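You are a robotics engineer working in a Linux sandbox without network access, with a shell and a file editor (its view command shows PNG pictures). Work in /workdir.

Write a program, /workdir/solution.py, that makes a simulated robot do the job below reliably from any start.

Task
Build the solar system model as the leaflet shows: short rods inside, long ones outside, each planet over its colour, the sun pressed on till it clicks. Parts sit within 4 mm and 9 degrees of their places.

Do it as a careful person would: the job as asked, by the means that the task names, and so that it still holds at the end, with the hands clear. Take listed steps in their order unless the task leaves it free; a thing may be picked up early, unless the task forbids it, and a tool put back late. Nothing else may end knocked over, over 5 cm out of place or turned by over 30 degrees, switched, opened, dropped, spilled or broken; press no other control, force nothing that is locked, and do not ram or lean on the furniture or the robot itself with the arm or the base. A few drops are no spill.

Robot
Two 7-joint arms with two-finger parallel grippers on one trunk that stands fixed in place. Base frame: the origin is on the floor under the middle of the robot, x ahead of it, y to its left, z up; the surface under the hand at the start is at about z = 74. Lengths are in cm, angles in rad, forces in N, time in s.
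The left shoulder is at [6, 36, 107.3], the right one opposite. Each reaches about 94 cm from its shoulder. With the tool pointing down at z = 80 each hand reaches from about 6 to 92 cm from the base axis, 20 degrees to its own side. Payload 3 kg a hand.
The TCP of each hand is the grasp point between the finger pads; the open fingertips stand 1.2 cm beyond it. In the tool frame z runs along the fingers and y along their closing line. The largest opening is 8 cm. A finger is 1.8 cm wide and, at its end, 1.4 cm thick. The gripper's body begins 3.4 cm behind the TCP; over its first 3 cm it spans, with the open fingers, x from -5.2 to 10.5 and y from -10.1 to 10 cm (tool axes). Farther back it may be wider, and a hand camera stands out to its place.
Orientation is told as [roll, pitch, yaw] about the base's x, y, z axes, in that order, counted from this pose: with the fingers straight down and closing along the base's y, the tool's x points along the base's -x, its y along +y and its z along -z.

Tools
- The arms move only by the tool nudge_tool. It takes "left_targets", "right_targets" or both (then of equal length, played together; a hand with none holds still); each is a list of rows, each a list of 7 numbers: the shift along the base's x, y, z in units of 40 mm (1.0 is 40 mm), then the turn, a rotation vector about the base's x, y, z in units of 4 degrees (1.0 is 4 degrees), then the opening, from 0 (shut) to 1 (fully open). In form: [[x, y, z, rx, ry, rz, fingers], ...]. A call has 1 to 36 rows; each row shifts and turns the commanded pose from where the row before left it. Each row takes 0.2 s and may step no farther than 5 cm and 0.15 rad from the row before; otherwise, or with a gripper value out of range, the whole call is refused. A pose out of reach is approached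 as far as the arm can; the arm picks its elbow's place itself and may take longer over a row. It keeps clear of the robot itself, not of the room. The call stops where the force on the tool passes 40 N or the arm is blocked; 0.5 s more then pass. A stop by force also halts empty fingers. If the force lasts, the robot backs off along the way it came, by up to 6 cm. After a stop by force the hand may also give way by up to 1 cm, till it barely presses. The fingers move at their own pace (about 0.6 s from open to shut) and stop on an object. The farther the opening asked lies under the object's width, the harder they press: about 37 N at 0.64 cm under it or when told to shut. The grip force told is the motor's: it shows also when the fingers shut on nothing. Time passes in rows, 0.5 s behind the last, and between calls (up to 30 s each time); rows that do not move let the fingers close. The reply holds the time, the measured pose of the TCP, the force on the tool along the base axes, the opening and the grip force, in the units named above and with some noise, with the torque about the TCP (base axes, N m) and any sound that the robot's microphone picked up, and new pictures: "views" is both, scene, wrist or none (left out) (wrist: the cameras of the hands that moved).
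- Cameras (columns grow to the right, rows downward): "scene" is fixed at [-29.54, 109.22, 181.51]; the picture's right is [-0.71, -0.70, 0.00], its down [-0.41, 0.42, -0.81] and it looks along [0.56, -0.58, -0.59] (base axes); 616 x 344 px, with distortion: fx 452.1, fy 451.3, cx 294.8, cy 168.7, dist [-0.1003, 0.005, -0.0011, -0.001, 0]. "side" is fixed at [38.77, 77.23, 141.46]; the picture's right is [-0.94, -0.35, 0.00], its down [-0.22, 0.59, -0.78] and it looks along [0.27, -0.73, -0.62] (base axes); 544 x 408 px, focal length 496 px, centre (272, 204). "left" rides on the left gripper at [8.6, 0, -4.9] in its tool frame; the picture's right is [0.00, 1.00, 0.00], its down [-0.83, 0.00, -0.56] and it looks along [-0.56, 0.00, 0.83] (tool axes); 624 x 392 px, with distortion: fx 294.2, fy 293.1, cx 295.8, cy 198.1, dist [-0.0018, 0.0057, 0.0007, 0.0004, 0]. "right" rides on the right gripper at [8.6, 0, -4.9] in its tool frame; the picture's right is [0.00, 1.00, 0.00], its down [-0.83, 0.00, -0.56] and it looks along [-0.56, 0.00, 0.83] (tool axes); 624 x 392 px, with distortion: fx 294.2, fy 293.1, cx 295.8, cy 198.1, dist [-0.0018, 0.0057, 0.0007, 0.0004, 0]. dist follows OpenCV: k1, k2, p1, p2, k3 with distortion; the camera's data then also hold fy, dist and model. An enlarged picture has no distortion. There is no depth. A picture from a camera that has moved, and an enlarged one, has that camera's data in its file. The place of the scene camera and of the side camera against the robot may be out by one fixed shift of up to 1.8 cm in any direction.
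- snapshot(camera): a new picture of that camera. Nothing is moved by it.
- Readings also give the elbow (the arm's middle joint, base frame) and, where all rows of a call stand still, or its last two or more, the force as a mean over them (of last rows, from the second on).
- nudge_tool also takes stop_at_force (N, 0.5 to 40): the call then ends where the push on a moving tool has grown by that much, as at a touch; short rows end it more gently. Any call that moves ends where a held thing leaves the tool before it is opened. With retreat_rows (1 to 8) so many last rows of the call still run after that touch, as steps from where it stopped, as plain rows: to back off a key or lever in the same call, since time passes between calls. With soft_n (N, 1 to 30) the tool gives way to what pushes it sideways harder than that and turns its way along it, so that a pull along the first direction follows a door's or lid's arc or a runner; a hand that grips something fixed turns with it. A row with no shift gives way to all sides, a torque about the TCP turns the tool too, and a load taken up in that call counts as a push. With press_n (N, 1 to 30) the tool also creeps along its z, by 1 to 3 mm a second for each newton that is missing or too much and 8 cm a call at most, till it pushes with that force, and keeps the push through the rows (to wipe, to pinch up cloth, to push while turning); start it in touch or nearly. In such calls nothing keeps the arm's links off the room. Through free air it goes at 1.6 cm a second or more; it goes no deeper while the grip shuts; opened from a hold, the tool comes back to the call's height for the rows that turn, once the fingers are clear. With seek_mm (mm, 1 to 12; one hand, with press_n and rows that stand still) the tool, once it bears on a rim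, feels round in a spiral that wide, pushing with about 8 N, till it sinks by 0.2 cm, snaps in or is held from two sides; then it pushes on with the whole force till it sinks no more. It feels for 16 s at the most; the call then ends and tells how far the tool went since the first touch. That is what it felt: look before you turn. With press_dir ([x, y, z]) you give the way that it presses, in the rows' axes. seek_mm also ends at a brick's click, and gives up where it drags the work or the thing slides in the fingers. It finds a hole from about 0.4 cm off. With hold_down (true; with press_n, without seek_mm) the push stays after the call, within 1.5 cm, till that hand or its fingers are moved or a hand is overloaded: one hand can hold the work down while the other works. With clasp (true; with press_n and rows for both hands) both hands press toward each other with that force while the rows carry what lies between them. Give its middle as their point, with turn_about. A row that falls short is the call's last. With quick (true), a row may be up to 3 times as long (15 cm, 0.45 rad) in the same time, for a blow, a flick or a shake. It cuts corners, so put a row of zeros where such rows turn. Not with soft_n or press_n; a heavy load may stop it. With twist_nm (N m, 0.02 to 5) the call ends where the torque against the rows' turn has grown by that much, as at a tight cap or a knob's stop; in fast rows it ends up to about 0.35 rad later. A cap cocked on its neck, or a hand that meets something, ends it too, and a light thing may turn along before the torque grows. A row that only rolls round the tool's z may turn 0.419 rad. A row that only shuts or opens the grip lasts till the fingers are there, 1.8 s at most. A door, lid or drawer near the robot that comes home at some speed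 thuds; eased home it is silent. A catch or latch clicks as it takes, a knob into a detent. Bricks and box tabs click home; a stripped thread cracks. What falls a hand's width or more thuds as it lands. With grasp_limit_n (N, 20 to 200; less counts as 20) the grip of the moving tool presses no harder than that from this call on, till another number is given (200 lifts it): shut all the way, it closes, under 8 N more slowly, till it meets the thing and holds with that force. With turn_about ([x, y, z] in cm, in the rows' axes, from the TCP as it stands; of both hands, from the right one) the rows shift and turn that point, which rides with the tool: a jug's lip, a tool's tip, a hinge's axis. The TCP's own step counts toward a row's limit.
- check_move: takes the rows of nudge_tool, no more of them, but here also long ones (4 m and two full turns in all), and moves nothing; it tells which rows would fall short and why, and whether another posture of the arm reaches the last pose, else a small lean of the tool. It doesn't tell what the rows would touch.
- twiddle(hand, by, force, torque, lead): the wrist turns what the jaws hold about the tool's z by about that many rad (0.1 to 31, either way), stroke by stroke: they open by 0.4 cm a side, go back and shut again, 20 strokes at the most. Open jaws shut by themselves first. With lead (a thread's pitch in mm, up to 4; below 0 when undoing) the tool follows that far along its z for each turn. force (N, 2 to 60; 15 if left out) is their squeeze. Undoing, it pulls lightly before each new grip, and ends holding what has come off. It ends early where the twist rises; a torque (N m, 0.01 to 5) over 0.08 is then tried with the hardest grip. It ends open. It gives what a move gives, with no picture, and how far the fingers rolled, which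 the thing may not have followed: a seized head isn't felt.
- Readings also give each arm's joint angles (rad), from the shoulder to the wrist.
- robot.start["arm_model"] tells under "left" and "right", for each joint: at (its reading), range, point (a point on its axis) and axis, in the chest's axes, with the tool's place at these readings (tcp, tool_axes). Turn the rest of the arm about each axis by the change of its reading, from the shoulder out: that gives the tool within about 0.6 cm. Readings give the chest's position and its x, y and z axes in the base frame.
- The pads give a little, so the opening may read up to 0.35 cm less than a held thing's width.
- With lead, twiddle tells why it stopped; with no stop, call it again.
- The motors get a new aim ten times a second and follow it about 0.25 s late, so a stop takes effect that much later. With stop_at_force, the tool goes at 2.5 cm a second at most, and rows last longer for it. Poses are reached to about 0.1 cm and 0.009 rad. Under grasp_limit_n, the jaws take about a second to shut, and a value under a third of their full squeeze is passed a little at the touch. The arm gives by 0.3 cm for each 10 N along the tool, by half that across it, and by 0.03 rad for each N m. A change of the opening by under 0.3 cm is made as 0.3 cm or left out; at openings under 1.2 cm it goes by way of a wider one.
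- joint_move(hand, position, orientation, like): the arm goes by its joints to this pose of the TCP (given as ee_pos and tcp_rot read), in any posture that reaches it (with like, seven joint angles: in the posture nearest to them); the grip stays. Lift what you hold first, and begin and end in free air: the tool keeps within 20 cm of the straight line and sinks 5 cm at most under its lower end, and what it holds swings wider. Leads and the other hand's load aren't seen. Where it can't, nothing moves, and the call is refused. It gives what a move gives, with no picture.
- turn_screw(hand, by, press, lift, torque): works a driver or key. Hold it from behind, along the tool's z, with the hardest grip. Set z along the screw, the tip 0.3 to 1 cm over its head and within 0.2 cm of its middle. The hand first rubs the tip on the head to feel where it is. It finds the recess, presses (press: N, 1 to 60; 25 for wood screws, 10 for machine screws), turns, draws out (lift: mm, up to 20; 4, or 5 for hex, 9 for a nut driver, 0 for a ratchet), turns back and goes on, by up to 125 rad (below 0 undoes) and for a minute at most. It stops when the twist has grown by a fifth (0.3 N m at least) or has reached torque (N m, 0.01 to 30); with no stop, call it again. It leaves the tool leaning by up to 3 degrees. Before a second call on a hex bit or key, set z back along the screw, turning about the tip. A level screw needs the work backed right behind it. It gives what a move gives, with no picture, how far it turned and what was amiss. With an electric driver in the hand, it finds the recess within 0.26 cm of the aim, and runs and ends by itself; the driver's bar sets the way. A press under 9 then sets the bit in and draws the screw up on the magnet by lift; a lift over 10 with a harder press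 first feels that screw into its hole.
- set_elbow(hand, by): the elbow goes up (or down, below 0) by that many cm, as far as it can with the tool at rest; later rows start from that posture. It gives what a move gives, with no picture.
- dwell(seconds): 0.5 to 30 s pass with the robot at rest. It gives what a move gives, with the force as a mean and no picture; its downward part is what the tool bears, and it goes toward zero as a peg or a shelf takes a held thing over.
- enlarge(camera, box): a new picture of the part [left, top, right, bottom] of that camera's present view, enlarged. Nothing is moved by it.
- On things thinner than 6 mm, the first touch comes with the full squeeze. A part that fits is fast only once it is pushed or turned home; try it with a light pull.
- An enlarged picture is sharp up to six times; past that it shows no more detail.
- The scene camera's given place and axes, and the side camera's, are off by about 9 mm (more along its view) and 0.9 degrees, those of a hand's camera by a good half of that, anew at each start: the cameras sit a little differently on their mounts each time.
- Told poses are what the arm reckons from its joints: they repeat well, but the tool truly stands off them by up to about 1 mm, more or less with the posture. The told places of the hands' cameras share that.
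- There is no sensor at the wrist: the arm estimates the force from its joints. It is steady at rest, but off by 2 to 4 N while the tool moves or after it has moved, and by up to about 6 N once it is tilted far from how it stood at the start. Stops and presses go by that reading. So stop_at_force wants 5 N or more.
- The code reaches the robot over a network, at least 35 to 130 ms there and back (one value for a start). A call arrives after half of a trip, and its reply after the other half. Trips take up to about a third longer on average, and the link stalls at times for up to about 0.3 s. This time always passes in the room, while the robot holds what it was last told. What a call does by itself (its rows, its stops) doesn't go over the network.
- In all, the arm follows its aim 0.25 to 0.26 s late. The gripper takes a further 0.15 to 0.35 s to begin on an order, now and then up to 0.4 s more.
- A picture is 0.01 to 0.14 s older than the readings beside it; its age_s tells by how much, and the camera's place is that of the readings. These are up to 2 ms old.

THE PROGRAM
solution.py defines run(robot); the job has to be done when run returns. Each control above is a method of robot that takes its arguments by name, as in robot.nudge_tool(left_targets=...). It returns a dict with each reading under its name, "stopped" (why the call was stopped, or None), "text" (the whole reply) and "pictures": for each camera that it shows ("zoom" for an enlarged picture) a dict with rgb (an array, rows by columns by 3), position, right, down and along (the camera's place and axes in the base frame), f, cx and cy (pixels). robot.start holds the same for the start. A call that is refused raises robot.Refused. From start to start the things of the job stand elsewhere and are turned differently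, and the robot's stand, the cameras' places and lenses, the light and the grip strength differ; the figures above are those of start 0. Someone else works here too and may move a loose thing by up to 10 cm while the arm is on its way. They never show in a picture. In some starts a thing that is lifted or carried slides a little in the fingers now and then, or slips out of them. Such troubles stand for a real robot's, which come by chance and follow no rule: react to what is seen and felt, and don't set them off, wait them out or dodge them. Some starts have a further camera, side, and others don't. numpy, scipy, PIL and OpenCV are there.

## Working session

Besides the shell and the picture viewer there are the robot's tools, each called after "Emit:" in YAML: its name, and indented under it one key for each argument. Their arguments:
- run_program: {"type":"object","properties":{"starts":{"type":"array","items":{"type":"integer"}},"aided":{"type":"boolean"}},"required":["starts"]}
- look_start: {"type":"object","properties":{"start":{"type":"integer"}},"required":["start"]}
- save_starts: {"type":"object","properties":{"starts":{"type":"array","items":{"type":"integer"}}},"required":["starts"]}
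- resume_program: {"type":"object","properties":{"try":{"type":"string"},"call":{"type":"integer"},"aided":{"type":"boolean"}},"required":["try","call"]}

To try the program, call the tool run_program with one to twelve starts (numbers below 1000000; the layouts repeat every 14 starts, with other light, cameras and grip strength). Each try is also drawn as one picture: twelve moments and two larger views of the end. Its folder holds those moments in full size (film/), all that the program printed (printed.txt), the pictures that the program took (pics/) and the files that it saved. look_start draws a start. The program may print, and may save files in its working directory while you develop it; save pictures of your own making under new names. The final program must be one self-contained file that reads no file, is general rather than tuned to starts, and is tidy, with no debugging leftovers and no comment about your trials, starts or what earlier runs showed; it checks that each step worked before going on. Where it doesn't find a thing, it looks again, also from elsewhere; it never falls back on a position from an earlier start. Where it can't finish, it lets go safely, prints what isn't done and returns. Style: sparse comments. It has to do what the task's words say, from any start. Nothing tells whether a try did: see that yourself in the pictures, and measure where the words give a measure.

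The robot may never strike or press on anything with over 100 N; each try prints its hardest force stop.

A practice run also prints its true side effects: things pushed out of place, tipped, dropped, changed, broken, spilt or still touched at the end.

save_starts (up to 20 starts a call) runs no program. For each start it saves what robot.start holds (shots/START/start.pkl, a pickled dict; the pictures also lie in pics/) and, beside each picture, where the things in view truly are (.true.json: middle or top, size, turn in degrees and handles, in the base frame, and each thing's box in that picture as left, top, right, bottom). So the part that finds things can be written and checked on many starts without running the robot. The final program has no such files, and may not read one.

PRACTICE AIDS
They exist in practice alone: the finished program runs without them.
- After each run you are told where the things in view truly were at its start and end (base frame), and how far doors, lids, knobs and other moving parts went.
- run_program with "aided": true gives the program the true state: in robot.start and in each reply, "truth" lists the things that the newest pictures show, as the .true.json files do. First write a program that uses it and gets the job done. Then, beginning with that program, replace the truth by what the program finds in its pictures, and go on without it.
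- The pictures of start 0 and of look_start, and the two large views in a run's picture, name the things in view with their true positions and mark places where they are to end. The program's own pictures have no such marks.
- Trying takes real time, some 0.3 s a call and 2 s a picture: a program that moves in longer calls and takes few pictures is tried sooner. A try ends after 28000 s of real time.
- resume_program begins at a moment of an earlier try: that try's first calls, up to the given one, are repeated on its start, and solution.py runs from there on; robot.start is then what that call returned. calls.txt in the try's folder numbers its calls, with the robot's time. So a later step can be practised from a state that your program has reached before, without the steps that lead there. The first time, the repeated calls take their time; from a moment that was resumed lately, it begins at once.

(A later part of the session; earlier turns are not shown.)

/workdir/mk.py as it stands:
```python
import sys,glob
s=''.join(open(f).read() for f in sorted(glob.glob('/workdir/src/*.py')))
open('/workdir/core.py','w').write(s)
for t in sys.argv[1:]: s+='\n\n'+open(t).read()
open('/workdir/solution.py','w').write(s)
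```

```bash
cd /workdir; ls; wc -l src/*; cat t_jup.py
```

```text
awk.py
core.py
dead.py
dv.py
ed.py
fit0.py
h_tmp.py
kin.py
lg.py
lib0.py
loose_test.py
mc.py
mc2.py
mc3.py
mk.py
mont.py
pics
runs
shots
solution.py
src
src_028
src_034
start0
study.py
study2.py
t_drop.py
t_j.py
t_jup.py
t_lean.py
t_log.py
t_rod.py
t_survey.py
t_tip.py
tab.py
   121 src/a_head.py
   213 src/b_arm.py
    69 src/c_shot.py
   167 src/d_fit.py
    68 src/e_base.py
   205 src/f_parts.py
   144 src/g_find.py
   139 src/h_close.py
   209 src/i_plan.py
   731 src/j_build.py
  2066 total
_X={'on':False,'two':False}
_call=Arm.call
def _c(self,rows,**o):
    r=_call(self,rows,**o)
    if _X['on']:
        T=_last[0]; b=_bt[0]; j=next((t for t in T if t['name'].startswith('striped')),None)
        if j and b:
            f=sockets(np.r_[b['centre'],np.radians(b['yaw']+90)])[4]
            rod=[t for t in T if t['name'].startswith('long') and dist(t['centre'][:2],f[:2])<1]
            fresh=any(t['name'].startswith('striped') for t in r.get('truth',[]))
            _log('      X',_X.get('tag'),'J',_f(np.array(j['centre'])-[f[0],f[1],85.9]),j['tilt'],'' if fresh else 'old','rod',rod and (_f(np.array(rod[0]['centre'])-[f[0],f[1],80.9]),rod[0]['tilt']),'b',b['centre'][:2],b['yaw'],'p',_f(self.pos),_hl(self.rot),'F',_f(self.force),'w',self.width,r['stopped'] and 'STOP')
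    return r
Arm.call=_c
_rel=Builder.release
def _r(self,arm,spot):
    if _X['two']:
        _X['tag']='half'; part,arm.held=arm.held,None; arm.fingers(arm.width+0.32); arm.held=part
    _X['tag']='open'; _rel(self,arm,spot)
Builder.release=_r
def _off():
    j=next(t for t in _last[0] if t['name'].startswith('striped')); b=_bt[0]
    return np.array(j['centre'][:2])-sockets(np.r_[b['centre'],np.radians(b['yaw']+90)])[4][:2]
def _work(B):
    T=B.table; r=np.random.default_rng(int(abs(T.base[:3]).sum()*1e6)%2**31)
    for k in r.permutation(5):
        part=T.parts[k]; B.inspect(part)
        if part.tilt>5: continue
        moves=[]
        for a in r.uniform(0,6.3,6):
            t=np.radians(r.uniform(68,88)); part.axis=np.array([np.cos(a)*np.sin(t),np.sin(a)*np.sin(t),np.cos(t)]); part.true_axis=False
            moves=B.planner().by_way_of(part,T.flat_spots(part,np.r_[T.base[0]-12,r.uniform(-25,25),0],4),[])
            if moves: break
        if moves: break
        part.axis,part.true_axis=UP,True
    with suppress(Trouble): B.move(moves)
    _log('HARNESS tilted',part.name)
    if not any(a.held for a in B.arms) and part.pos is not None: part.lose()
    B.steps=[(T.pin,[part])] if k==0 else [(T.sockets[k-1],T.parts[9:13]),(T.rods[k-1],[part])]
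    J=T.parts[5]; B.steps+=[(T.sockets[4],T.parts[13:17]),(T.rods[4],[J])]
    B.build()
    if J.spot is not T.rods[4]: return
    _X['on']=True
    for n in range(12):
        try:
            if J.spot is not T.rods[4] or any(a.held for a in B.arms):
                _X['two']=False; B.reopen(T.rods[4]); B.build()
                if J.spot is not T.rods[4]: return
            spot=J.spot
            if n>=9:
                _X['tag']='place'; _X['two']=two=bool(r.integers(2)); early=r.choice([0.15,-0.08])
                B.move([replace(p,early=early) for p in B.planner().plans(J,spot)])
                _X['tag']='dwell'; a=min(B.arms,key=lambda a:dist(a.pos,J.pos)); a.call([[0]*6+[a.opening/8]]*12)
                _log('PLACE early',early,'two',two,'->',_f(_off())); B.done.append(spot); continue
            if dist(_off())<.38:
                _X['tag']='fgrasp'; _X['two']=False
                plan=B.choose(B.planner().grips(J)); B.grasp(plan); arm=plan.arm; foot=np.r_[spot.top[:2]+arm.offset[:2],T.base[2]]
                a=r.uniform(0,6.3); R=turn(swing(np.r_[_off(),9.4],[.47*np.cos(a),.47*np.sin(a),9.4]))
                _X['tag']='flop'; B.settle(arm,foot+R@(arm.pos-foot),R@arm.rot); B.release(arm,spot)
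            o=_off()
            if dist(o)<.35: _log('NOFLOP',_f(o)); continue
            amount,rot,sink,two=r.choice([.047,.047,.06]),r.random()<.7,r.choice([0,.15]),bool(r.integers(2))
            _X['tag']='grasp'; plan=B.choose(B.planner().grips(J)); B.grasp(plan); arm=plan.arm
            foot=np.r_[B.sight(arm,spot).top[:2],T.base[2]]; m=(J.pos-foot)[:2]
            R=turn(unit(swing(J.pos-foot,UP))*amount); _X['tag']='turn'
            if rot: B.settle(arm,foot+R@(arm.pos-foot),R@arm.rot)
            else: B.settle(arm,arm.pos+foot+R@(J.pos-foot)-J.pos,arm.rot)
            mid=_off(); _X['tag']='sink'
            if sink: arm.shift(-sink*UP,free=False)
            _X['two']=two; att=_hl(arm.rot); B.release(arm,spot)
            _X['tag']='dwell'; arm.call([[0]*6+[arm.opening/8]]*12)
            _log('TRIAL',arm.side,att,'amount',amount,'rot',rot,'sink',sink,'two',two,'from',_f(o),'meas',_f(m),'held',_f(mid),'->',_f(_off()))
        except Trouble as t: _log('PRINT trial',t)
Builder.work=_work
```

```bash
cd /workdir; python3 mk.py t_log.py t_jup.py; cat src/j_build.py | sed -n 1,380p
```

```text
# ---------------------------------------------------------------- the job

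class Builder:
    def __init__(self, robot):
        self.robot = robot
        self.arms = [Arm(robot, "left"), Arm(robot, "right")]
        self.table, self.steps, self.done, self.given_up = None, [], [], []
        self.shunned, self.searches, self.clicked = [], Counter(), False

    # ---- moving about

    def gap_along(self, arm, poses):
        """The least room that the hand and its load have on the way through the poses, and their lowest point."""
        positions, rotations = (np.concatenate(part) for part in zip(*arm.path(poses[1:], 0.8, poses[0])))
        balls = self.table.balls(arm.held)
        gap, low = clearance(self.table, positions, rotations, max(arm.width, arm.opening), balls).min(), positions[:, 2].min() - 1.5
        if arm.held:
            own = arm.held.balls(*arm.hold)
            points = positions[:, None] + own[:, :3] @ rotations.transpose(0, 2, 1)
            room = np.minimum((dist(points[:, :, None], balls[:, :3]) - balls[:, 3]).min(-1), points[..., 2] - self.table.ground(points))
            gap, low = min(gap, (room - own[:, 3]).min()), min(low, (points[..., 2] - own[:, 3]).min())
        return gap, low

    def routes(self, arm, pos, rot):
        """Up as far as needed, across and down: straight, or by way of an easy place, or drawing in on the way up."""
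        (p0, r0), lowest = arm.aim, max(arm.aim[0][2], pos[2])
        inward = unit(((p0 + pos) / 2 - arm.shoulder) * [1, 1, 0])
        easy = arm.shoulder + 62 * inward
        plumb = [(easy, turn(swing(r[:, 2], -UP)) @ r) for r in (r0, rot)]
        ways = [[], [(easy, attitude(np.degrees(np.arctan2(inward[1], inward[0])), 15))], [(easy, r0), (easy, rot)]]
        # A long twist is safest with the fingers straight down, where the wrist is well bent.
        ways.insert(0 if not arm.held and abs(arm.posture(pos, rot)[1][0, 6] - arm.joints[6]) > 1.9 else 2, plumb)
        floor = self.table.level + 6.5 * (dist(p0[:2], pos[:2]) > 3)
        for first in (p0, p0 - 4 * unit((p0 - arm.shoulder) * [1, 1, 0])):
            for between in ways:
                for height in np.arange(lowest, max(lowest, 104) + 0.1, 1.0):
                    level = [(np.r_[p[:2], height], r) for p, r in [(first, r0)] + between + [(pos, rot)]]
                    gap, low = self.gap_along(arm, level)
                    if gap > 1.0 and low > floor:
                        if first is p0 or self.gap_along(arm, [arm.aim, level[0]])[0] > 0.3:
                            yield level[int(dist(level[0][0], p0) < 0.05):] + [(pos, rot)] * int(height > pos[2] + 0.05)
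                        break

    def make_room(self, arm):
        for other in self.arms:
            if other is not arm and dist(other.pos, other.home[0]) > 1:
                self.travel(other, *other.home, False)

    def climb(self, arm):
        """Goes up into free air, with the wrist straightened if it is at its limits. Tells whether that worked."""
        high = np.r_[arm.pos[:2], self.table.level + 28]
        self.check(arm, arm.move(high, arm.rot))
        straight = turn(swing(arm.rot[:, 2], high - arm.elbow)) @ arm.rot
        if arm.pos[2] < high[2] - 4 and self.gap_along(arm, [arm.aim, (high, straight)])[0] > 0.3:
            self.check(arm, arm.move(high, straight))
        return arm.pos[2] > high[2] - 4

    def travel(self, arm, pos, rot, alone=True, again=True):
        if alone:
            self.make_room(arm)
        for poses in self.routes(arm, pos, rot):
            legs = arm.path(poses, 2.6 if arm.held else 4.0)
            if arm.can_follow(legs):
                return self.check(arm, arm.follow(legs), pos)
        if again and self.climb(arm):
            arm.unwind()
            return self.travel(arm, pos, rot, alone, False)
        self.shunned.append((arm.side, pos, rot))
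        raise Trouble(f"the {arm.side} hand has no way to {np.round(pos)}")

    def check(self, arm, reply, pos=None):
        if arm.held and (arm.width < arm.held.width - 0.8 or arm.width < 0.3):
            part, arm.held = arm.held, None
            part.lose()
            raise Trouble(f"{part.name} slipped from the fingers")
        if reply["stopped"] or pos is not None and dist(arm.pos, pos) > 0.6:
            raise Trouble(f"the {arm.side} hand fell short")

    def settle(self, arm, pos, rot):
        """Goes to the pose and takes up what is left of the way."""
        self.check(arm, arm.move(pos, rot, 1.2, stop_at_force=15), pos)
        for _ in range(2):
            if dist(arm.pos[:2], pos[:2]) > 0.05:
                self.check(arm, arm.shift((pos - arm.pos) * [0.8, 0.8, 0], free=False, stop_at_force=15))

    def sink(self, arm, z):
        """Straight down and slowly, till z or a touch."""
        stopped = arm.shift((z - arm.pos[2]) * UP, step=0.22, stop_at_force=12, free=False)["stopped"]
        self.check(arm, {"stopped": None})
        return stopped

    def rise(self, arm, by):
        self.check(arm, arm.move(arm.pos + by * UP, arm.rot, 1.2))

    # ---- mapping the table

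    def sweep(self, arm, further):
        arm.opening, shots = 8.0, []
        for x, y, heading in ((64, 48, -10), (73, 36, 0), (63, 22, 10), (72, 10, 15), (64, 0, 25)):
            arm.move([x + further, -arm.sign * y, 95], attitude(arm.sign * heading, 34), 4.0)
            shots.append(arm.look())
        return shots

    def look_at(self, target, way):
        """Brings a hand's camera to face the target from that way off it, or else from nearer by. Gives that arm."""
        for back in (0, 7, 14):
            for arm in sorted(self.arms, key=lambda arm: dist(arm.shoulder, target)):
                eye = target + way - back * unit((target - arm.shoulder) * [1, 1, 0])
                off = angle(ATTITUDES @ arm.mount[1][:, 2], target - eye)
                rots = ATTITUDES[off < 7]
                places = eye - rots @ arm.mount[0]
                cost = arm.strain(places, rots) + (angle(rots[:, :, 0], arm.rot[:, 0]) / 120) ** 2 + (off[off < 7] / 7) ** 2
                cost[clearance(self.table, places, rots, 8.0, self.table.balls()) < 2] = np.inf
                if cost.min(initial=99) < 12 and not arm.held:
                    arm.opening = 8.0
                    with suppress(Trouble):
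                        self.travel(arm, places[cost.argmin()], rots[cost.argmin()])
                        return arm
        raise Trouble(f"no camera gets to see {np.round(target)}")

    def survey(self):
        """Finds the base, sets the cameras right and maps the table."""
        for arm in self.arms:
            if arm.pos[2] < 100:
                arm.shift((100 - arm.pos[2]) * UP)
            arm.unwind()
        shots, bases = [], []
        for arm in self.arms:
            own, found = [], []
            for further in (0.0, 5.0, -5.0):
                own += self.sweep(arm, further)
                arm.fix = np.median([mount_from_pads(shot) for shot in own[-3:]], 0)
                found = [(shot, *find_base(shot.correct(arm.fix), TABLE_Z + MAT_H + BASE_H)) for shot in own]
                found = sorted((f for f in found if f[2] > 0.4), key=lambda f: dist(f[0].pos[:2], f[1][:2]))[:3]
                if found:
                    break
            arm.move(*arm.home, 4.0)
            if not found:
                raise Trouble("the base is not in sight")
            arm.fix, seen = calibrate([f[0] for f in found], [f[1] for f in found])
            arm.mat = mat_tint(found[0][0], seen[0])
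            for shot in own:
                shot.correct(arm.fix).mat = arm.mat
            shots.append(own)
            bases.append(seen.mean(0))
        base = np.r_[np.mean(bases, 0)[:3], bases[0][3] + np.sin(bases[1][3] - bases[0][3]) / 2]
        for arm, own, seen in zip(self.arms, shots, bases):
            arm.offset = (seen - base)[:3]
            for shot in own:
                shot.pos = shot.pos - arm.offset
        shots = shots[0] + shots[1]
        self.table = table = Table(base, shots)
        self.find_balls(shots)
        self.find_holders(shots)
        find_pegs(table, shots, table.unclaimed(0.3), 10)
        for part in table.parts:
            if part.pos is None:
                self.search(part)
            elif not part.is_rod and table.ground(part.pos) > table.level:
                # A ball may stand on a peg that does not show.
                table.add_peg(part.pos)

    def find_balls(self, shots):
        table = self.table
        found = [(score, pos, part) for part in table.parts[:9] for score, pos in
                 peaks(table, shots, part.drop + 0.05, lambda s, c: ball_score(s, part, c),
                       table.unclaimed(0.6 * part.radius), 3, part.radius + 1)]
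        for score, pos, part in sorted(found, key=lambda f: -f[0]):
            taken = any(dist(pos, p.pos) < 0.8 * (p.radius + part.radius) for p in table.parts if p.pos is not None)
            if score > 0.33 and part.pos is None and not taken:
                part.pos, part.axis = pos, UP

    def find_holders(self, shots):
        table = self.table
        allowed = table.unclaimed(0.7) & (table.ground(table.cells) < table.base[2])
        feet = [foot for score, foot in peaks(table, shots, 0, holder_score, allowed, 11) if score > 0.2]
        for foot in sorted(feet[:8], key=lambda foot: foot[1]) + feet[8:]:
            holder = Spot("holder", foot + HOLDER_H * UP)
            if len(table.holders) < 8 and self.read_spot(holder, (10, 0, 20)):
                table.holders.append(holder)

    def read_spot(self, spot, way):
        """Looks at a holder or socket at a slant and notes the rod in it. Tells whether the spot is there."""
        foot = spot.top - (HOLDER_H if spot.kind == "holder" else SOCKET_H) * UP
        with suppress(Trouble):
            arm = self.look_at(foot + 5 * UP, way)
            shot = arm.chart(foot + 5.3 * UP, 3.8)
            if spot.kind == "holder":
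                foot, score = measure_holder(shot, foot)
                if score < 0.3:
                    return False
                spot.top = foot + HOLDER_H * UP
            length = standing_rod(shot, foot)
            rods = [p for p in self.table.parts if p.is_rod and p.pos is None and 2 * p.drop == length]
            for rod in rods[:1]:
                rod.pos, rod.axis, rod.spot, rod.inspected = spot.seat(rod), UP, spot, True
            return True
        return False

    def find_base_again(self):
        table = self.table
        for aside in ((0, 0, 0), (-4, 8, 0), (-4, -8, 0)):
            arm = self.look_at(table.base[:3] + aside, 34 * UP)
            shot = arm.chart()
            base, share = fit_base(shot, table.base, table.load(), (7, 3.5, 2, 1.5))
            if share < 0.5:
                base, share = find_base(shot, table.base[2])
            if share > 0.4:
                table.move_base(base)
                return arm
        raise Trouble("the base is not in sight")

    def search(self, part):
        """Looks where the part was last seen, then around that place, then all over the table."""
        table, last = self.table, part.last
        spots = table.holders + table.sockets if part.is_rod else [table.goal_of(part)]
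        for spot in spots:
            near = last is not None and dist(spot.top[:2], last[:2]) < 2.5
            if not table.part_at(spot) and part.is_rod and (near or spot.kind == "holder" and not spot.emptied):
                self.read_spot(spot, table.free_view(spot.top + 3 * UP, 1.0, 10))
            elif near and not part.is_rod:
                part.pos, part.axis, part.spot = spot.seat(part), UP, spot
                with suppress(Trouble):
                    self.confirm(None, part)
            if part.pos is not None:
                return
        places = [] if last is None else [last + aside for aside in ((0, 0, 0), (-10, 8, 0), (4, -9, 0))]
        places += [table.base[:3] + [dx, dy, 0] for dy, dx in ((0, -14), (0, 8), (25, -14), (25, 6), (48, -8), (-25, -14), (-25, 6), (-48, -8))]
        slant = ((0, 0, 0), (-10, 8, 0), (-4, -12, 0), (8, 6, 0))[self.searches[part] % 4]
        for place in places:
            with suppress(Trouble):
                shot = self.look_at(np.r_[place[:2], table.level], 32 * UP + slant).chart()
                for _, part.pos, part.axis in loose_poses(table, shot, part)[:3]:
                    with suppress(Trouble):
                        self.inspect(part)
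                        self.searches[part] = 0
                        return
                    part.pos, part.last = None, last
        self.searches[part] += 1

    # ---- measuring

    def measure(self, arm, part, slack=0.6):
        """Measures a resting part from near by. Gives the picture."""
        shot = arm.chart(part.pos, max(part.drop, part.width / 2) + 1.2)
        if not part.is_rod:
            pos, score = measure_ball(shot, part, part.pos, 1.2, slack)
            if pos[2] < self.table.ground(pos) + part.drop - 0.4:
                pos = shot.on_level(shot.project(pos), self.table.ground(pos) + part.drop)
        elif part.tilt < 20:
            begin = part.spot.depth(part) + 0.6 if part.spot else 0
            pos, _, score = measure_rod(shot, part, part.pos + part.drop * UP, UP, begin, np.eye(6)[:2], [span_of(0.7, 0.04)] * 2)
            if 0.35 < score < 0.65 and part.spot in self.table.holders:
                # Seen end-on, a rod's top hardly shows against its holder.
                foot, fit = measure_holder(shot, part.foot)
                if fit > 0.4 and dist(foot[:2], pos[:2]) > 0.15:
                    pos = foot + part.drop * UP
        else:
            basis = moves_in_plane(part.axis, unit(np.cross(UP, part.axis)))
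            pos, part.axis, score = measure_rod(shot, part, part.pos + part.drop * part.axis, part.axis, 0, basis,
                                                [span_of(0.7 + 0.5 * slack, 0.1), span_of(0.6 + 0.3 * slack, 0.06), span_of(0.07 + 0.07 * slack, 0.014)])
        if score < (0.35 if part.is_rod else 0.45):
            part.lose()
            raise Trouble(f"{part.name} is not where it was")
        part.pos = pos
        if not part.is_rod:
            self.judge_axis(shot, part)
            part.skin = skin_of(shot, part, part.pos)
        return shot

    def judge_axis(self, shot, part):
        axis, way = axis_of(shot, part, part.pos, part.axis), unit(part.pos - shot.pos)
        nested = part.spot is not None and part.spot.nests(part)
        part.doubtful &= axis is None
        if axis is None:
            axis = UP if not nested and (part.axis @ way > 0.7 or not part.inspected) else part.axis
        part.true_axis = angle(axis, UP) < 5 and not nested
        part.axis = UP if part.true_axis else axis
        height = part.spot.seat(part)[2] if part.spot else self.table.ground(part.pos) + (part.drop if part.true_axis else part.radius)
        if way[2] < -0.7 and abs(height - part.pos[2]) < 0.4:
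            part.pos = part.pos + way * (height - part.pos[2]) / way[2]

    def inspect(self, part):
        """Looks straight down on a ball, for its hole; on a loose rod also from the side, for its slope."""
        part.inspected, table = False, self.table
        if part.is_rod and part.tilt < 20:
            self.measure(self.look_at(part.pos, table.free_view(part.pos, 1.0, 11)), part)
        else:
            first = self.measure(self.look_at(part.pos, 25 * UP), part, 2.1)
            find_pegs(table, [first], dist(table.cells, part.pos[:2]) < part.width / 2 + 3, 2)
        if part.is_rod and part.tilt > 20:
            ways = 19 * UP + np.outer([11, -11], unit(np.cross(UP, part.axis)))
            way = ways[(ways[:, 0] + 30 * screened(part.pos + ways, part.pos, 2.0, table.balls(part))).argmin()]
            shot = self.look_at(part.pos, way).chart(part.pos, part.drop + 2)
            basis = moves_in_plane(part.axis, unit(np.cross(np.cross(part.axis, first.pos - part.pos), part.axis)))
            pos, axis, score = measure_rod(shot, part, part.pos + part.drop * part.axis, part.axis, 0, basis,
                                           [span_of(0.6, 0.15), 1.2 + span_of(2.2, 0.1), span_of(0.6, 0.02)])
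            if score < 0.3:
                part.lose()
                raise Trouble(f"{part.name} does not show from the side")
            ends = pos + np.outer([-part.drop, part.drop], axis)
            if np.abs(ends[:, 2] - table.ground(pos) - ROD_R).max() < 0.3:
                ends = first.on_level(first.project(ends), table.ground(pos) + ROD_R)
            part.pos, part.axis = ends.mean(0), unit(ends[1] - ends[0])
        part.inspected = True

    def measure_held(self, arm):
        """Measures where a ball sits in the fingers, and how it has rolled there."""
        part = arm.held
        shot = arm.look(part.pos, part.width / 2 + 0.9)
        axis = arm.rot @ arm.hold[1]
        way = unit(part.pos - shot.pos)
        pos, score = measure_ball(shot, part, part.pos, 1.0, 0, unit(way * [1, 1, 0]) + 0.2 * way, axis if part.tilt < 20 else None)
        if score < 0.3:
            raise Trouble(f"{part.name} does not show in the fingers")
        roll, fit = roll_of(shot, part, pos, arm.skin[0] @ arm.rot.T, arm.skin[1])
        if fit > 0.45 and angle(roll @ axis, axis) > 3:
            axis, arm.skin = roll @ axis, (arm.skin[0] @ (roll @ arm.rot).T @ arm.rot, arm.skin[1])
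        seen = axis_of(shot, part, pos, axis)
        if seen is not None and angle(seen, axis) > 5:
            axis = seen
        arm.keep(pos, axis)

    def show(self, arm, rot, radius):
        """Holds the part out over the table, in sight of the other hand. Gives that hand's picture."""
        other, table, part = next(a for a in self.arms if a is not arm), self.table, arm.held
        place = np.r_[table.base[0] - 9, 0.5 * table.base[1], table.level + 22]
        self.travel(arm, place - rot @ POCKET, rot)
        eye = attitude(-90 * other.sign, -48)
        other.opening = 8.0
        self.travel(other, place - eye @ ((32 if part.is_rod else 26) * other.mount[1][:, 2] + other.mount[0]), eye, False)
        shot = other.chart(part.pos - arm.offset, radius)
        shot.pos = shot.pos + arm.offset
        return shot

    def examine(self, arm):
        """Lets the other hand's camera see how a rod stands in the fingers, or where a ball's hole is."""
        part = arm.held
        if part.is_rod:
            shot = self.show(arm, attitude(0, 20), part.drop + 2)
            basis = moves_in_plane(part.axis, np.cross(arm.rot[:, 1], part.axis))
            pos, axis, score = measure_rod(shot, part, part.foot, -part.axis, 2.2, basis,
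                                           [span_of(1.8, 0.15), span_of(2.4, 0.08), span_of(0.4, 0.02)])
            if score > 0.4:
                arm.keep(pos, -axis)
            part.doubtful = False
            return
        with suppress(Trouble):
            self.measure_held(arm)
        for heading, lean in ((-90, -65), (-90, 0), (90, 40)):
            shot = self.show(arm, attitude(heading * arm.sign, lean), part.width / 2 + 1.5)
            pos, score = measure_ball(shot, part, part.pos, 1.2, 0.3)
            hole, contrast = hole_of(shot, part, pos)
            part.true_axis = score > 0.3 and contrast > 0.35
            if part.true_axis:
                arm.keep(part.pos, -hole if angle(-hole, part.axis) > 8 else part.axis)
                break
        # A hole that shows nowhere lies under a finger: the ball is set down and taken crosswise.
        part.doubtful = not part.true_axis

    def base_in_view(self, arm):
        """The base as this arm reckons it from where it stands, or None."""
        shift = np.r_[arm.offset, 0]
        base, share = fit_base(arm.look(), self.table.base + shift, self.table.load() + shift, (7, 3.5, 2, 1.5))
        return base if share > 0.4 else None

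    def sight(self, arm, spot):
        """The spot as this arm reckons it from where it stands."""
        guess = spot.top + arm.offset
        if spot.kind == "flat" or unit(guess - arm.pos - arm.rot @ arm.mount[0])[2] > -0.55 or (arm.rot @ arm.mount[1])[2, 2] > -0.55:
            return replace(spot, top=guess)
        if spot.kind == "holder":
            x, share = fit_edges([arm.look()], lambda x, s: holder_outline(x, 40), guess - HOLDER_H * UP, [0.15, 0.15, 0.03],
                                 (4, 2, 1.5), arm.held.balls())
            return replace(spot, top=x + HOLDER_H * UP if share > 0.3 else guess)
        base = self.base_in_view(arm)
        if base is not None:
            return replace(spot, top=with_base(spot.top, self.table.base, base))
```

```bash
cd /workdir; cat src/j_build.py | sed -n 381,740p
```

```text
        before = spot.top
        self.find_base_again()
        if dist(spot.top, before) > 0.3:
            raise Trouble("the base has moved")
        self.make_room(arm)
        return replace(spot, top=spot.top + arm.offset)

    def confirm(self, arm, part):
        """Checks that the part rests in its seat, from elsewhere if the view is not free."""
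        table, spot = self.table, part.spot
        seat = part.pos = spot.seat(part)
        target = seat + part.grip * UP
        eye = arm and Shot(arm, arm.lens, True)
        if (not arm or screened(eye.pos, target, part.radius + 0.2, table.balls(part))
                or angle(target - eye.pos, eye.rot[:, 2]) > 28 or part.is_rod and not 15 < angle(eye.pos - target, UP) < 55):
            arm = self.look_at(target, table.free_view(target, part.radius + 0.4, 8, part))
        shot = self.measure(arm, part, 0.9)
        off = part.pos - seat
        if dist(off[:2]) > (0.5 if part.is_rod else 0.8) or not -0.7 < off[2] < 0.45:
            part.spot, part.true_axis = None, part.is_rod
            if part.is_rod or dist(off[:2]) > 0.8 or off[2] < 0:
                part.lose()
            raise Trouble(f"{part.name} is not seated")
        if part.is_rod:
            part.pos = seat
        elif spot.kind == "rod":
            # How far the rod leans is told against the base's print in the same view.
            base = self.base_in_view(arm) if dist(off[:2]) > 0.15 else None
            seen = seat if base is None else with_base(seat, table.base, base) - arm.offset
            part.pos = seat + shot.on_level(shot.project(part.pos), seen[2]) - seen

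    # ---- handling

    def take_pose(self, plan, pos):
        part, rot = plan.part, plan.take
        axis = part.axis * np.sign(part.axis @ plan.axis)
        if part.is_rod:
            rot = turn(swing(rot[:, 1], rot[:, 1] - (rot[:, 1] @ axis) * axis)) @ rot
        hold = pos + plan.grip * axis - rot @ POCKET
        lift = tips_lift(self.table, hold - plan.arm.offset, rot, part.width + GAPE, nest_floor(part, pos - plan.arm.offset))
        if lift < 0.1 and not part.is_rod and not part.true_axis:
            # A ball that is to be turned is held near the fingertips, which would else meet the ground first.
            seat = plan.spot.seat(part)
            later = tips_lift(self.table, seat - plan.leave @ POCKET, plan.leave, part.width, nest_floor(part, seat))
            hold = hold + min(later, 0.4) * rot @ plan.leave[2]
        return hold + lift * UP, rot

    def grasp(self, plan):
        arm, part = plan.arm, plan.part
        part.axis = plan.axis
        before = part.pos
        pos, rot = self.take_pose(plan, part.pos + arm.offset)
        arm.opening = part.width + GAPE
        self.travel(arm, pos + LOOK_HEIGHT * UP, rot)
        self.measure(arm, part)
        if dist(part.pos, before) > 0.7 or angle(part.axis, plan.axis) > 12:
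            raise Trouble(f"{part.name} lies otherwise than it did")
        pos, rot = self.take_pose(plan, part.pos + arm.offset)
        try:
            self.check(arm, arm.follow(arm.path([(pos + (LOOK_HEIGHT - 0.5) * UP, rot), (pos + 1.2 * UP, rot)], 1.0), stop_at_force=12))
            self.settle(arm, pos + 0.5 * UP, rot)
            if self.sink(arm, pos[2]) or arm.force[2] > 4:
                if arm.pos[2] > pos[2] + 0.3:
                    raise Trouble(f"the fingers do not get down to {part.name}")
                self.rise(arm, 0.08)
            arm.fingers(0)
            if not -0.55 < arm.width - part.width < 0.15 or arm.width < 0.4:
                raise Trouble(f"the fingers shut to {arm.width} cm on {part.name}")
        except Trouble:
            self.shunned.append((arm.side, pos, rot))
            part.inspected = part.spot is not None
            arm.fingers(part.width + GAPE)
            self.rise(arm, LOOK_HEIGHT)
            raise
        arm.bear(part, part.pos + arm.offset, plan.grip)

    def take(self, plan):
        self.grasp(plan)
        part, spot = plan.part, plan.part.spot
        if spot:
            spot.emptied, part.spot = True, None
        self.rise(plan.arm, (spot.depth(part) if spot else 0.0) + 1.8)

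    def leave_pose(self, plan, spot, over):
        arm, part, rot = plan.arm, plan.part, plan.leave
        if not spot.nests(part):
            tip = swing(rot @ arm.hold[1], spot.axis)
            rot = turn(tip * (min(1, 0.04 / max(dist(tip), 1e-6)) if spot.kind == "flat" and not part.is_rod else 1)) @ rot
        return spot.seat(part) + over * UP - rot @ arm.hold[0], rot

    def hover(self, plan, spot):
        """The lowest pose over the spot in which the camera sees what the hand holds."""
        arm, part, balls = plan.arm, plan.part, self.table.balls(plan.part)
        for over in spot.depth(part) + np.arange(1.8, 10):
            pos, rot = self.leave_pose(plan, spot, over)
            if not screened(pos + rot @ arm.mount[0], pos + rot @ POCKET, part.radius + 0.4, balls):
                break
        return pos, rot

    def leave(self, plan):
        arm, part = plan.arm, plan.part
        spot, depth = replace(plan.spot, top=plan.spot.top + arm.offset), plan.spot.depth(part)
        self.travel(arm, *self.hover(plan, spot))
        for _ in range(3):
            if not part.is_rod:
                self.measure_held(arm)
            if angle(plan.leave @ arm.hold[1], spot.axis) > 7 + (part.leeway[0] if spot.kind == "flat" else 3) and not spot.nests(part):
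                raise Trouble(f"{part.name} has turned in the fingers")
            spot = self.sight(arm, plan.spot)
            pos, rot = self.hover(plan, spot)
            if dist(pos[:2], arm.pos[:2]) < 0.4 and dist(turn_of(rot @ arm.rot.T)) < 0.06:
                break
            self.check(arm, arm.move(pos, rot, 1.2), pos)
        pos, rot = self.leave_pose(plan, spot, plan.early)
        pos = pos + UP * tips_lift(self.table, pos - arm.offset, rot, part.width + LOOSE, nest_floor(part, plan.spot.seat(part)))
        try:
            self.lower(arm, pos, rot, self.leave_pose(plan, spot, depth)[0][2], depth > 0)
        except Trouble:
            self.shunned.append((arm.side, pos, rot))
            if arm.held:
                part.doubtful = depth > 0
                self.rise(arm, depth + 0.5)
            raise
        self.release(arm, plan.spot)

    def lower(self, arm, pos, rot, mouth, guided):
        """Lowers the held part to pos. Where it lands on the rim, at the height mouth, it feels around for the hole."""
        for off in np.r_[[np.zeros(3)], 0.16 * ring(4), 0.32 * ring(7)] if guided else [0]:
            self.settle(arm, np.r_[(pos + off)[:2], mouth + 0.5], rot)
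            self.sink(arm, pos[2])
            if arm.pos[2] < (mouth - max(0.4, 0.6 * (mouth - pos[2])) if guided else pos[2] + 0.5):
                return
            self.rise(arm, max(mouth + 0.3 - arm.pos[2], 0.5))
        raise Trouble(f"{arm.held.name} does not go down")

    def press(self, arm):
        """Pushes straight down, giving way sideways, till the snap is heard."""
        for _ in range(14):
            reply = arm.shift(np.r_[0.02 * arm.force[:2], -0.25 if arm.force[2] < 17 else -0.15], free=False)
            if arm.heard_click or reply["stopped"] or arm.force[2] > 35:
                break
        self.clicked |= arm.heard_click
        arm.move(arm.pos + 0.1 * UP, arm.rot)

    def release(self, arm, spot):
        part = arm.held
        if spot.kind == "pin":
            self.press(arm)
        arm.held, part.pinched = None, arm.rot[:, 1]
        arm.fingers(part.width + LOOSE)
        part.pos, part.spot = spot.seat(part), spot if spot.kind != "flat" else None
        part.true_axis, part.inspected = not spot.nests(part), spot.kind != "flat"
        if part.true_axis:
            part.axis = spot.axis
        self.rise(arm, LOOK_HEIGHT)
        if part.spot:
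            self.confirm(arm, part)

    def reseat(self, part):
        """Takes hold of a seated ball again, to set its rod upright or to press the sun home."""
        spot = part.spot
        plan = self.choose(self.planner().grips(part))
        self.grasp(plan)
        arm, foot = plan.arm, np.r_[self.sight(plan.arm, spot).top[:2], self.table.base[2]]
        if spot.kind == "rod":
            right = turn(unit(swing(part.pos - foot, UP)) * ROD_PLAY)
            self.settle(arm, foot + right @ (arm.pos - foot), right @ arm.rot)
        self.release(arm, spot)

    # ---- the steps

    def planner(self):
        return Planner(self.table, self.arms, self.shunned)

    def choose(self, plans):
        """The best of the plans that the arm can follow."""
        for plan in sorted(plans, key=lambda plan: plan.cost)[:6]:
            arm, part = plan.arm, plan.part
            seat = plan.spot.seat(part) + plan.grip * plan.spot.axis + plan.early * UP - plan.leave @ POCKET
            poses = [] if arm.held else [self.take_pose(plan, part.pos)]
            poses = [(p + over * UP, r) for p, r in poses + [(seat, plan.leave)] for over in (7, 0, 7)]
            self.make_room(arm)
            if arm.can_follow(arm.path(poses[:-1], 4.0)):
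                return plan
        if plans:
            return min(plans, key=lambda plan: plan.cost)
        raise Trouble("no hand can make the next move")

    def sits_true(self, part):
        if part.spot.kind == "pin":
            return self.clicked
        return part.is_rod or dist(part.pos[:2], part.spot.top[:2]) < (0.27 if part.spot.index > 3 else 0.4)

    def move(self, plans):
        plan = self.choose(plans)
        if not plan.arm.held:
            self.reopen(plan.part.spot)
            self.take(plan)
            if plan.part.doubtful:
                return
        self.leave(plan)

    def set_aside(self, part, away, goals, fixed):
        """Moves a part well off the place away, and first whatever keeps the hands from it. Tells whether that worked."""
        fixed = fixed + [part]
        for _ in range(8):
            if not part.inspected:
                self.inspect(part)
            planner, rider = self.planner(), self.table.rider(part)
            spots = planner.spots_aside(part, away)
            moves = [] if rider else planner.by_way_of(part, spots, goals)
            if moves:
                self.move(moves)
                return True
            other = rider or planner.blocker(part, spots, fixed)
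            if other is None or other in fixed:
                break
            if not self.set_aside(other, away, [other.spot] * (other.spot in self.done), fixed):
                fixed.append(other)
            elif other.doubtful:
                return True
        return False

    def advance(self, goal, candidates):
        """Makes one move toward having one of the candidates at the goal."""
        for arm in self.arms:
            if arm.held:
                if arm.held.doubtful:
                    self.examine(arm)
                part, planner = arm.held, self.planner()
                return self.move(planner.next_moves([part], goal) if part in candidates else
                                 planner.by_way_of(part, planner.spots_aside(part, goal.top), []))
        if self.table.part_at(goal) in candidates:
            return self.reseat(self.table.part_at(goal))
        for part in self.table.parts:
            if part.pos is None and (part in candidates or not self.searches[part]):
                self.search(part)
                if part.pos is None:
                    raise Trouble(f"{part.name} is not in sight")
        if self.table.part_at(goal) in candidates:
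            return
        parts = [p for p in candidates if p.spot is None][:1] or candidates
        if not parts[0].inspected:
            self.inspect(parts[0])
        moves = self.planner().next_moves(parts, goal)
        if moves:
            self.move(moves)
        elif not self.set_aside(parts[0], parts[0].pos, [goal], []):
            parts[0].inspected = False
            raise Trouble(f"no hand gets at {parts[0].name}")

    def reopen(self, goal):
        """A step that is undone is the next one to be done."""
        if goal in self.done:
            self.done.remove(goal)
            self.steps.sort(key=lambda step: step[0] is not goal)

    def build(self):
        """Works on the first open step till none is left. A step that keeps failing is left out."""
        table, moves, failures, reseats = self.table, Counter(), Counter(), Counter()
        while len(self.given_up) < 4:
            goal, candidates = next((step for step in self.steps if step[0] not in self.done + self.given_up), (None, None))
            if goal is None:
                return
            if table.part_at(goal) in candidates:
                reseats[goal] += 1
                if reseats[goal] > 2 or self.sits_true(table.part_at(goal)):
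                    self.done.append(goal)
                    continue
            moves[goal] += 1
            candidates = [p for p in candidates if p.spot not in self.done and self.searches[p] < 4]
            no_rod = goal.kind == "rod" and table.sockets[goal.index] in self.given_up
            if no_rod or not candidates or moves[goal] > 30 or failures[goal] > 8:
                self.given_up.append(goal)
                continue
            try:
                self.advance(goal, candidates)
            except (Trouble, self.robot.Refused) as trouble:
                print(f"{trouble}; trying again")
                failures[goal] += 1

    def audit(self):
        """Looks at the whole model once more, and opens the steps again whose ball does not sit as it should."""
        above = self.find_base_again()
        for goal, (part, *_) in [step for step in self.steps if step[0] in self.done and step[0].kind != "socket"]:
            for arm in (above, None):
                part.spot, part.axis = goal, UP
                with suppress(Trouble):
                    self.confirm(arm, part)
                    if self.sits_true(part):
                        break
            if part.spot is not goal or not self.sits_true(part):
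                self.reopen(goal)

    def leaflet(self):
        """The steps in their order, each a goal and the parts that fit it."""
        table = self.table
        steps = [(table.pin, table.parts[:1])]
        for group, rods in ((range(4), table.parts[9:13]), (range(4, 8), table.parts[13:17])):
            store = np.mean([rod.pos for rod in rods if rod.pos is not None] or [table.base[:3]], 0)
            shoulder = min((arm.shoulder for arm in self.arms), key=lambda s: dist(s, store))
            steps += [(table.sockets[k], rods) for k in sorted(group, key=lambda k: -dist(table.sockets[k].top, shoulder))]
            steps += [(table.rods[k], [table.parts[k + 1]]) for k in group]
        return steps

    def work(self):
        self.steps = self.leaflet()
        for _ in range(4):
            self.build()
            if any(arm.held for arm in self.arms):
                return
            self.audit()
            if len(self.done + self.given_up) == len(self.steps):
                return

    def put_down(self, arm):
        """Rests what the hand still holds on a free place and lets go."""
        part = arm.held
        spot = self.table.flat_spots(part, part.pos, 1)[0]
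        own = part.balls()
        under = arm.pos[2] - min((own[:, 2] - own[:, 3]).min(), arm.pos[2] - 1.5)
        self.travel(arm, spot.top + (under + 8) * UP, arm.rot)
        self.sink(arm, spot.top[2] + under)
        arm.held = None
        arm.fingers(part.width + GAPE)
        part.lose()
        self.rise(arm, LOOK_HEIGHT)

    def finish(self):
        if not self.steps:
            return print("not done: the whole model")
        for arm in sorted(self.arms, key=lambda arm: not arm.held):
            with suppress(Trouble, self.robot.Refused):
                if arm.held:
                    self.put_down(arm)
            with suppress(Trouble, self.robot.Refused):
                self.travel(arm, *arm.home, False)
        left = [parts[0].name for goal, parts in self.steps if goal not in self.done]
        print("not done: " + ", ".join(left) if left else "the model is built")
        if not self.clicked:
            print("the sun's click was not heard")


def run(robot):
    builder = Builder(robot)
    try:
        builder.survey()
        builder.work()
    except (Trouble, robot.Refused) as trouble:
        print(trouble)
    builder.finish()
```

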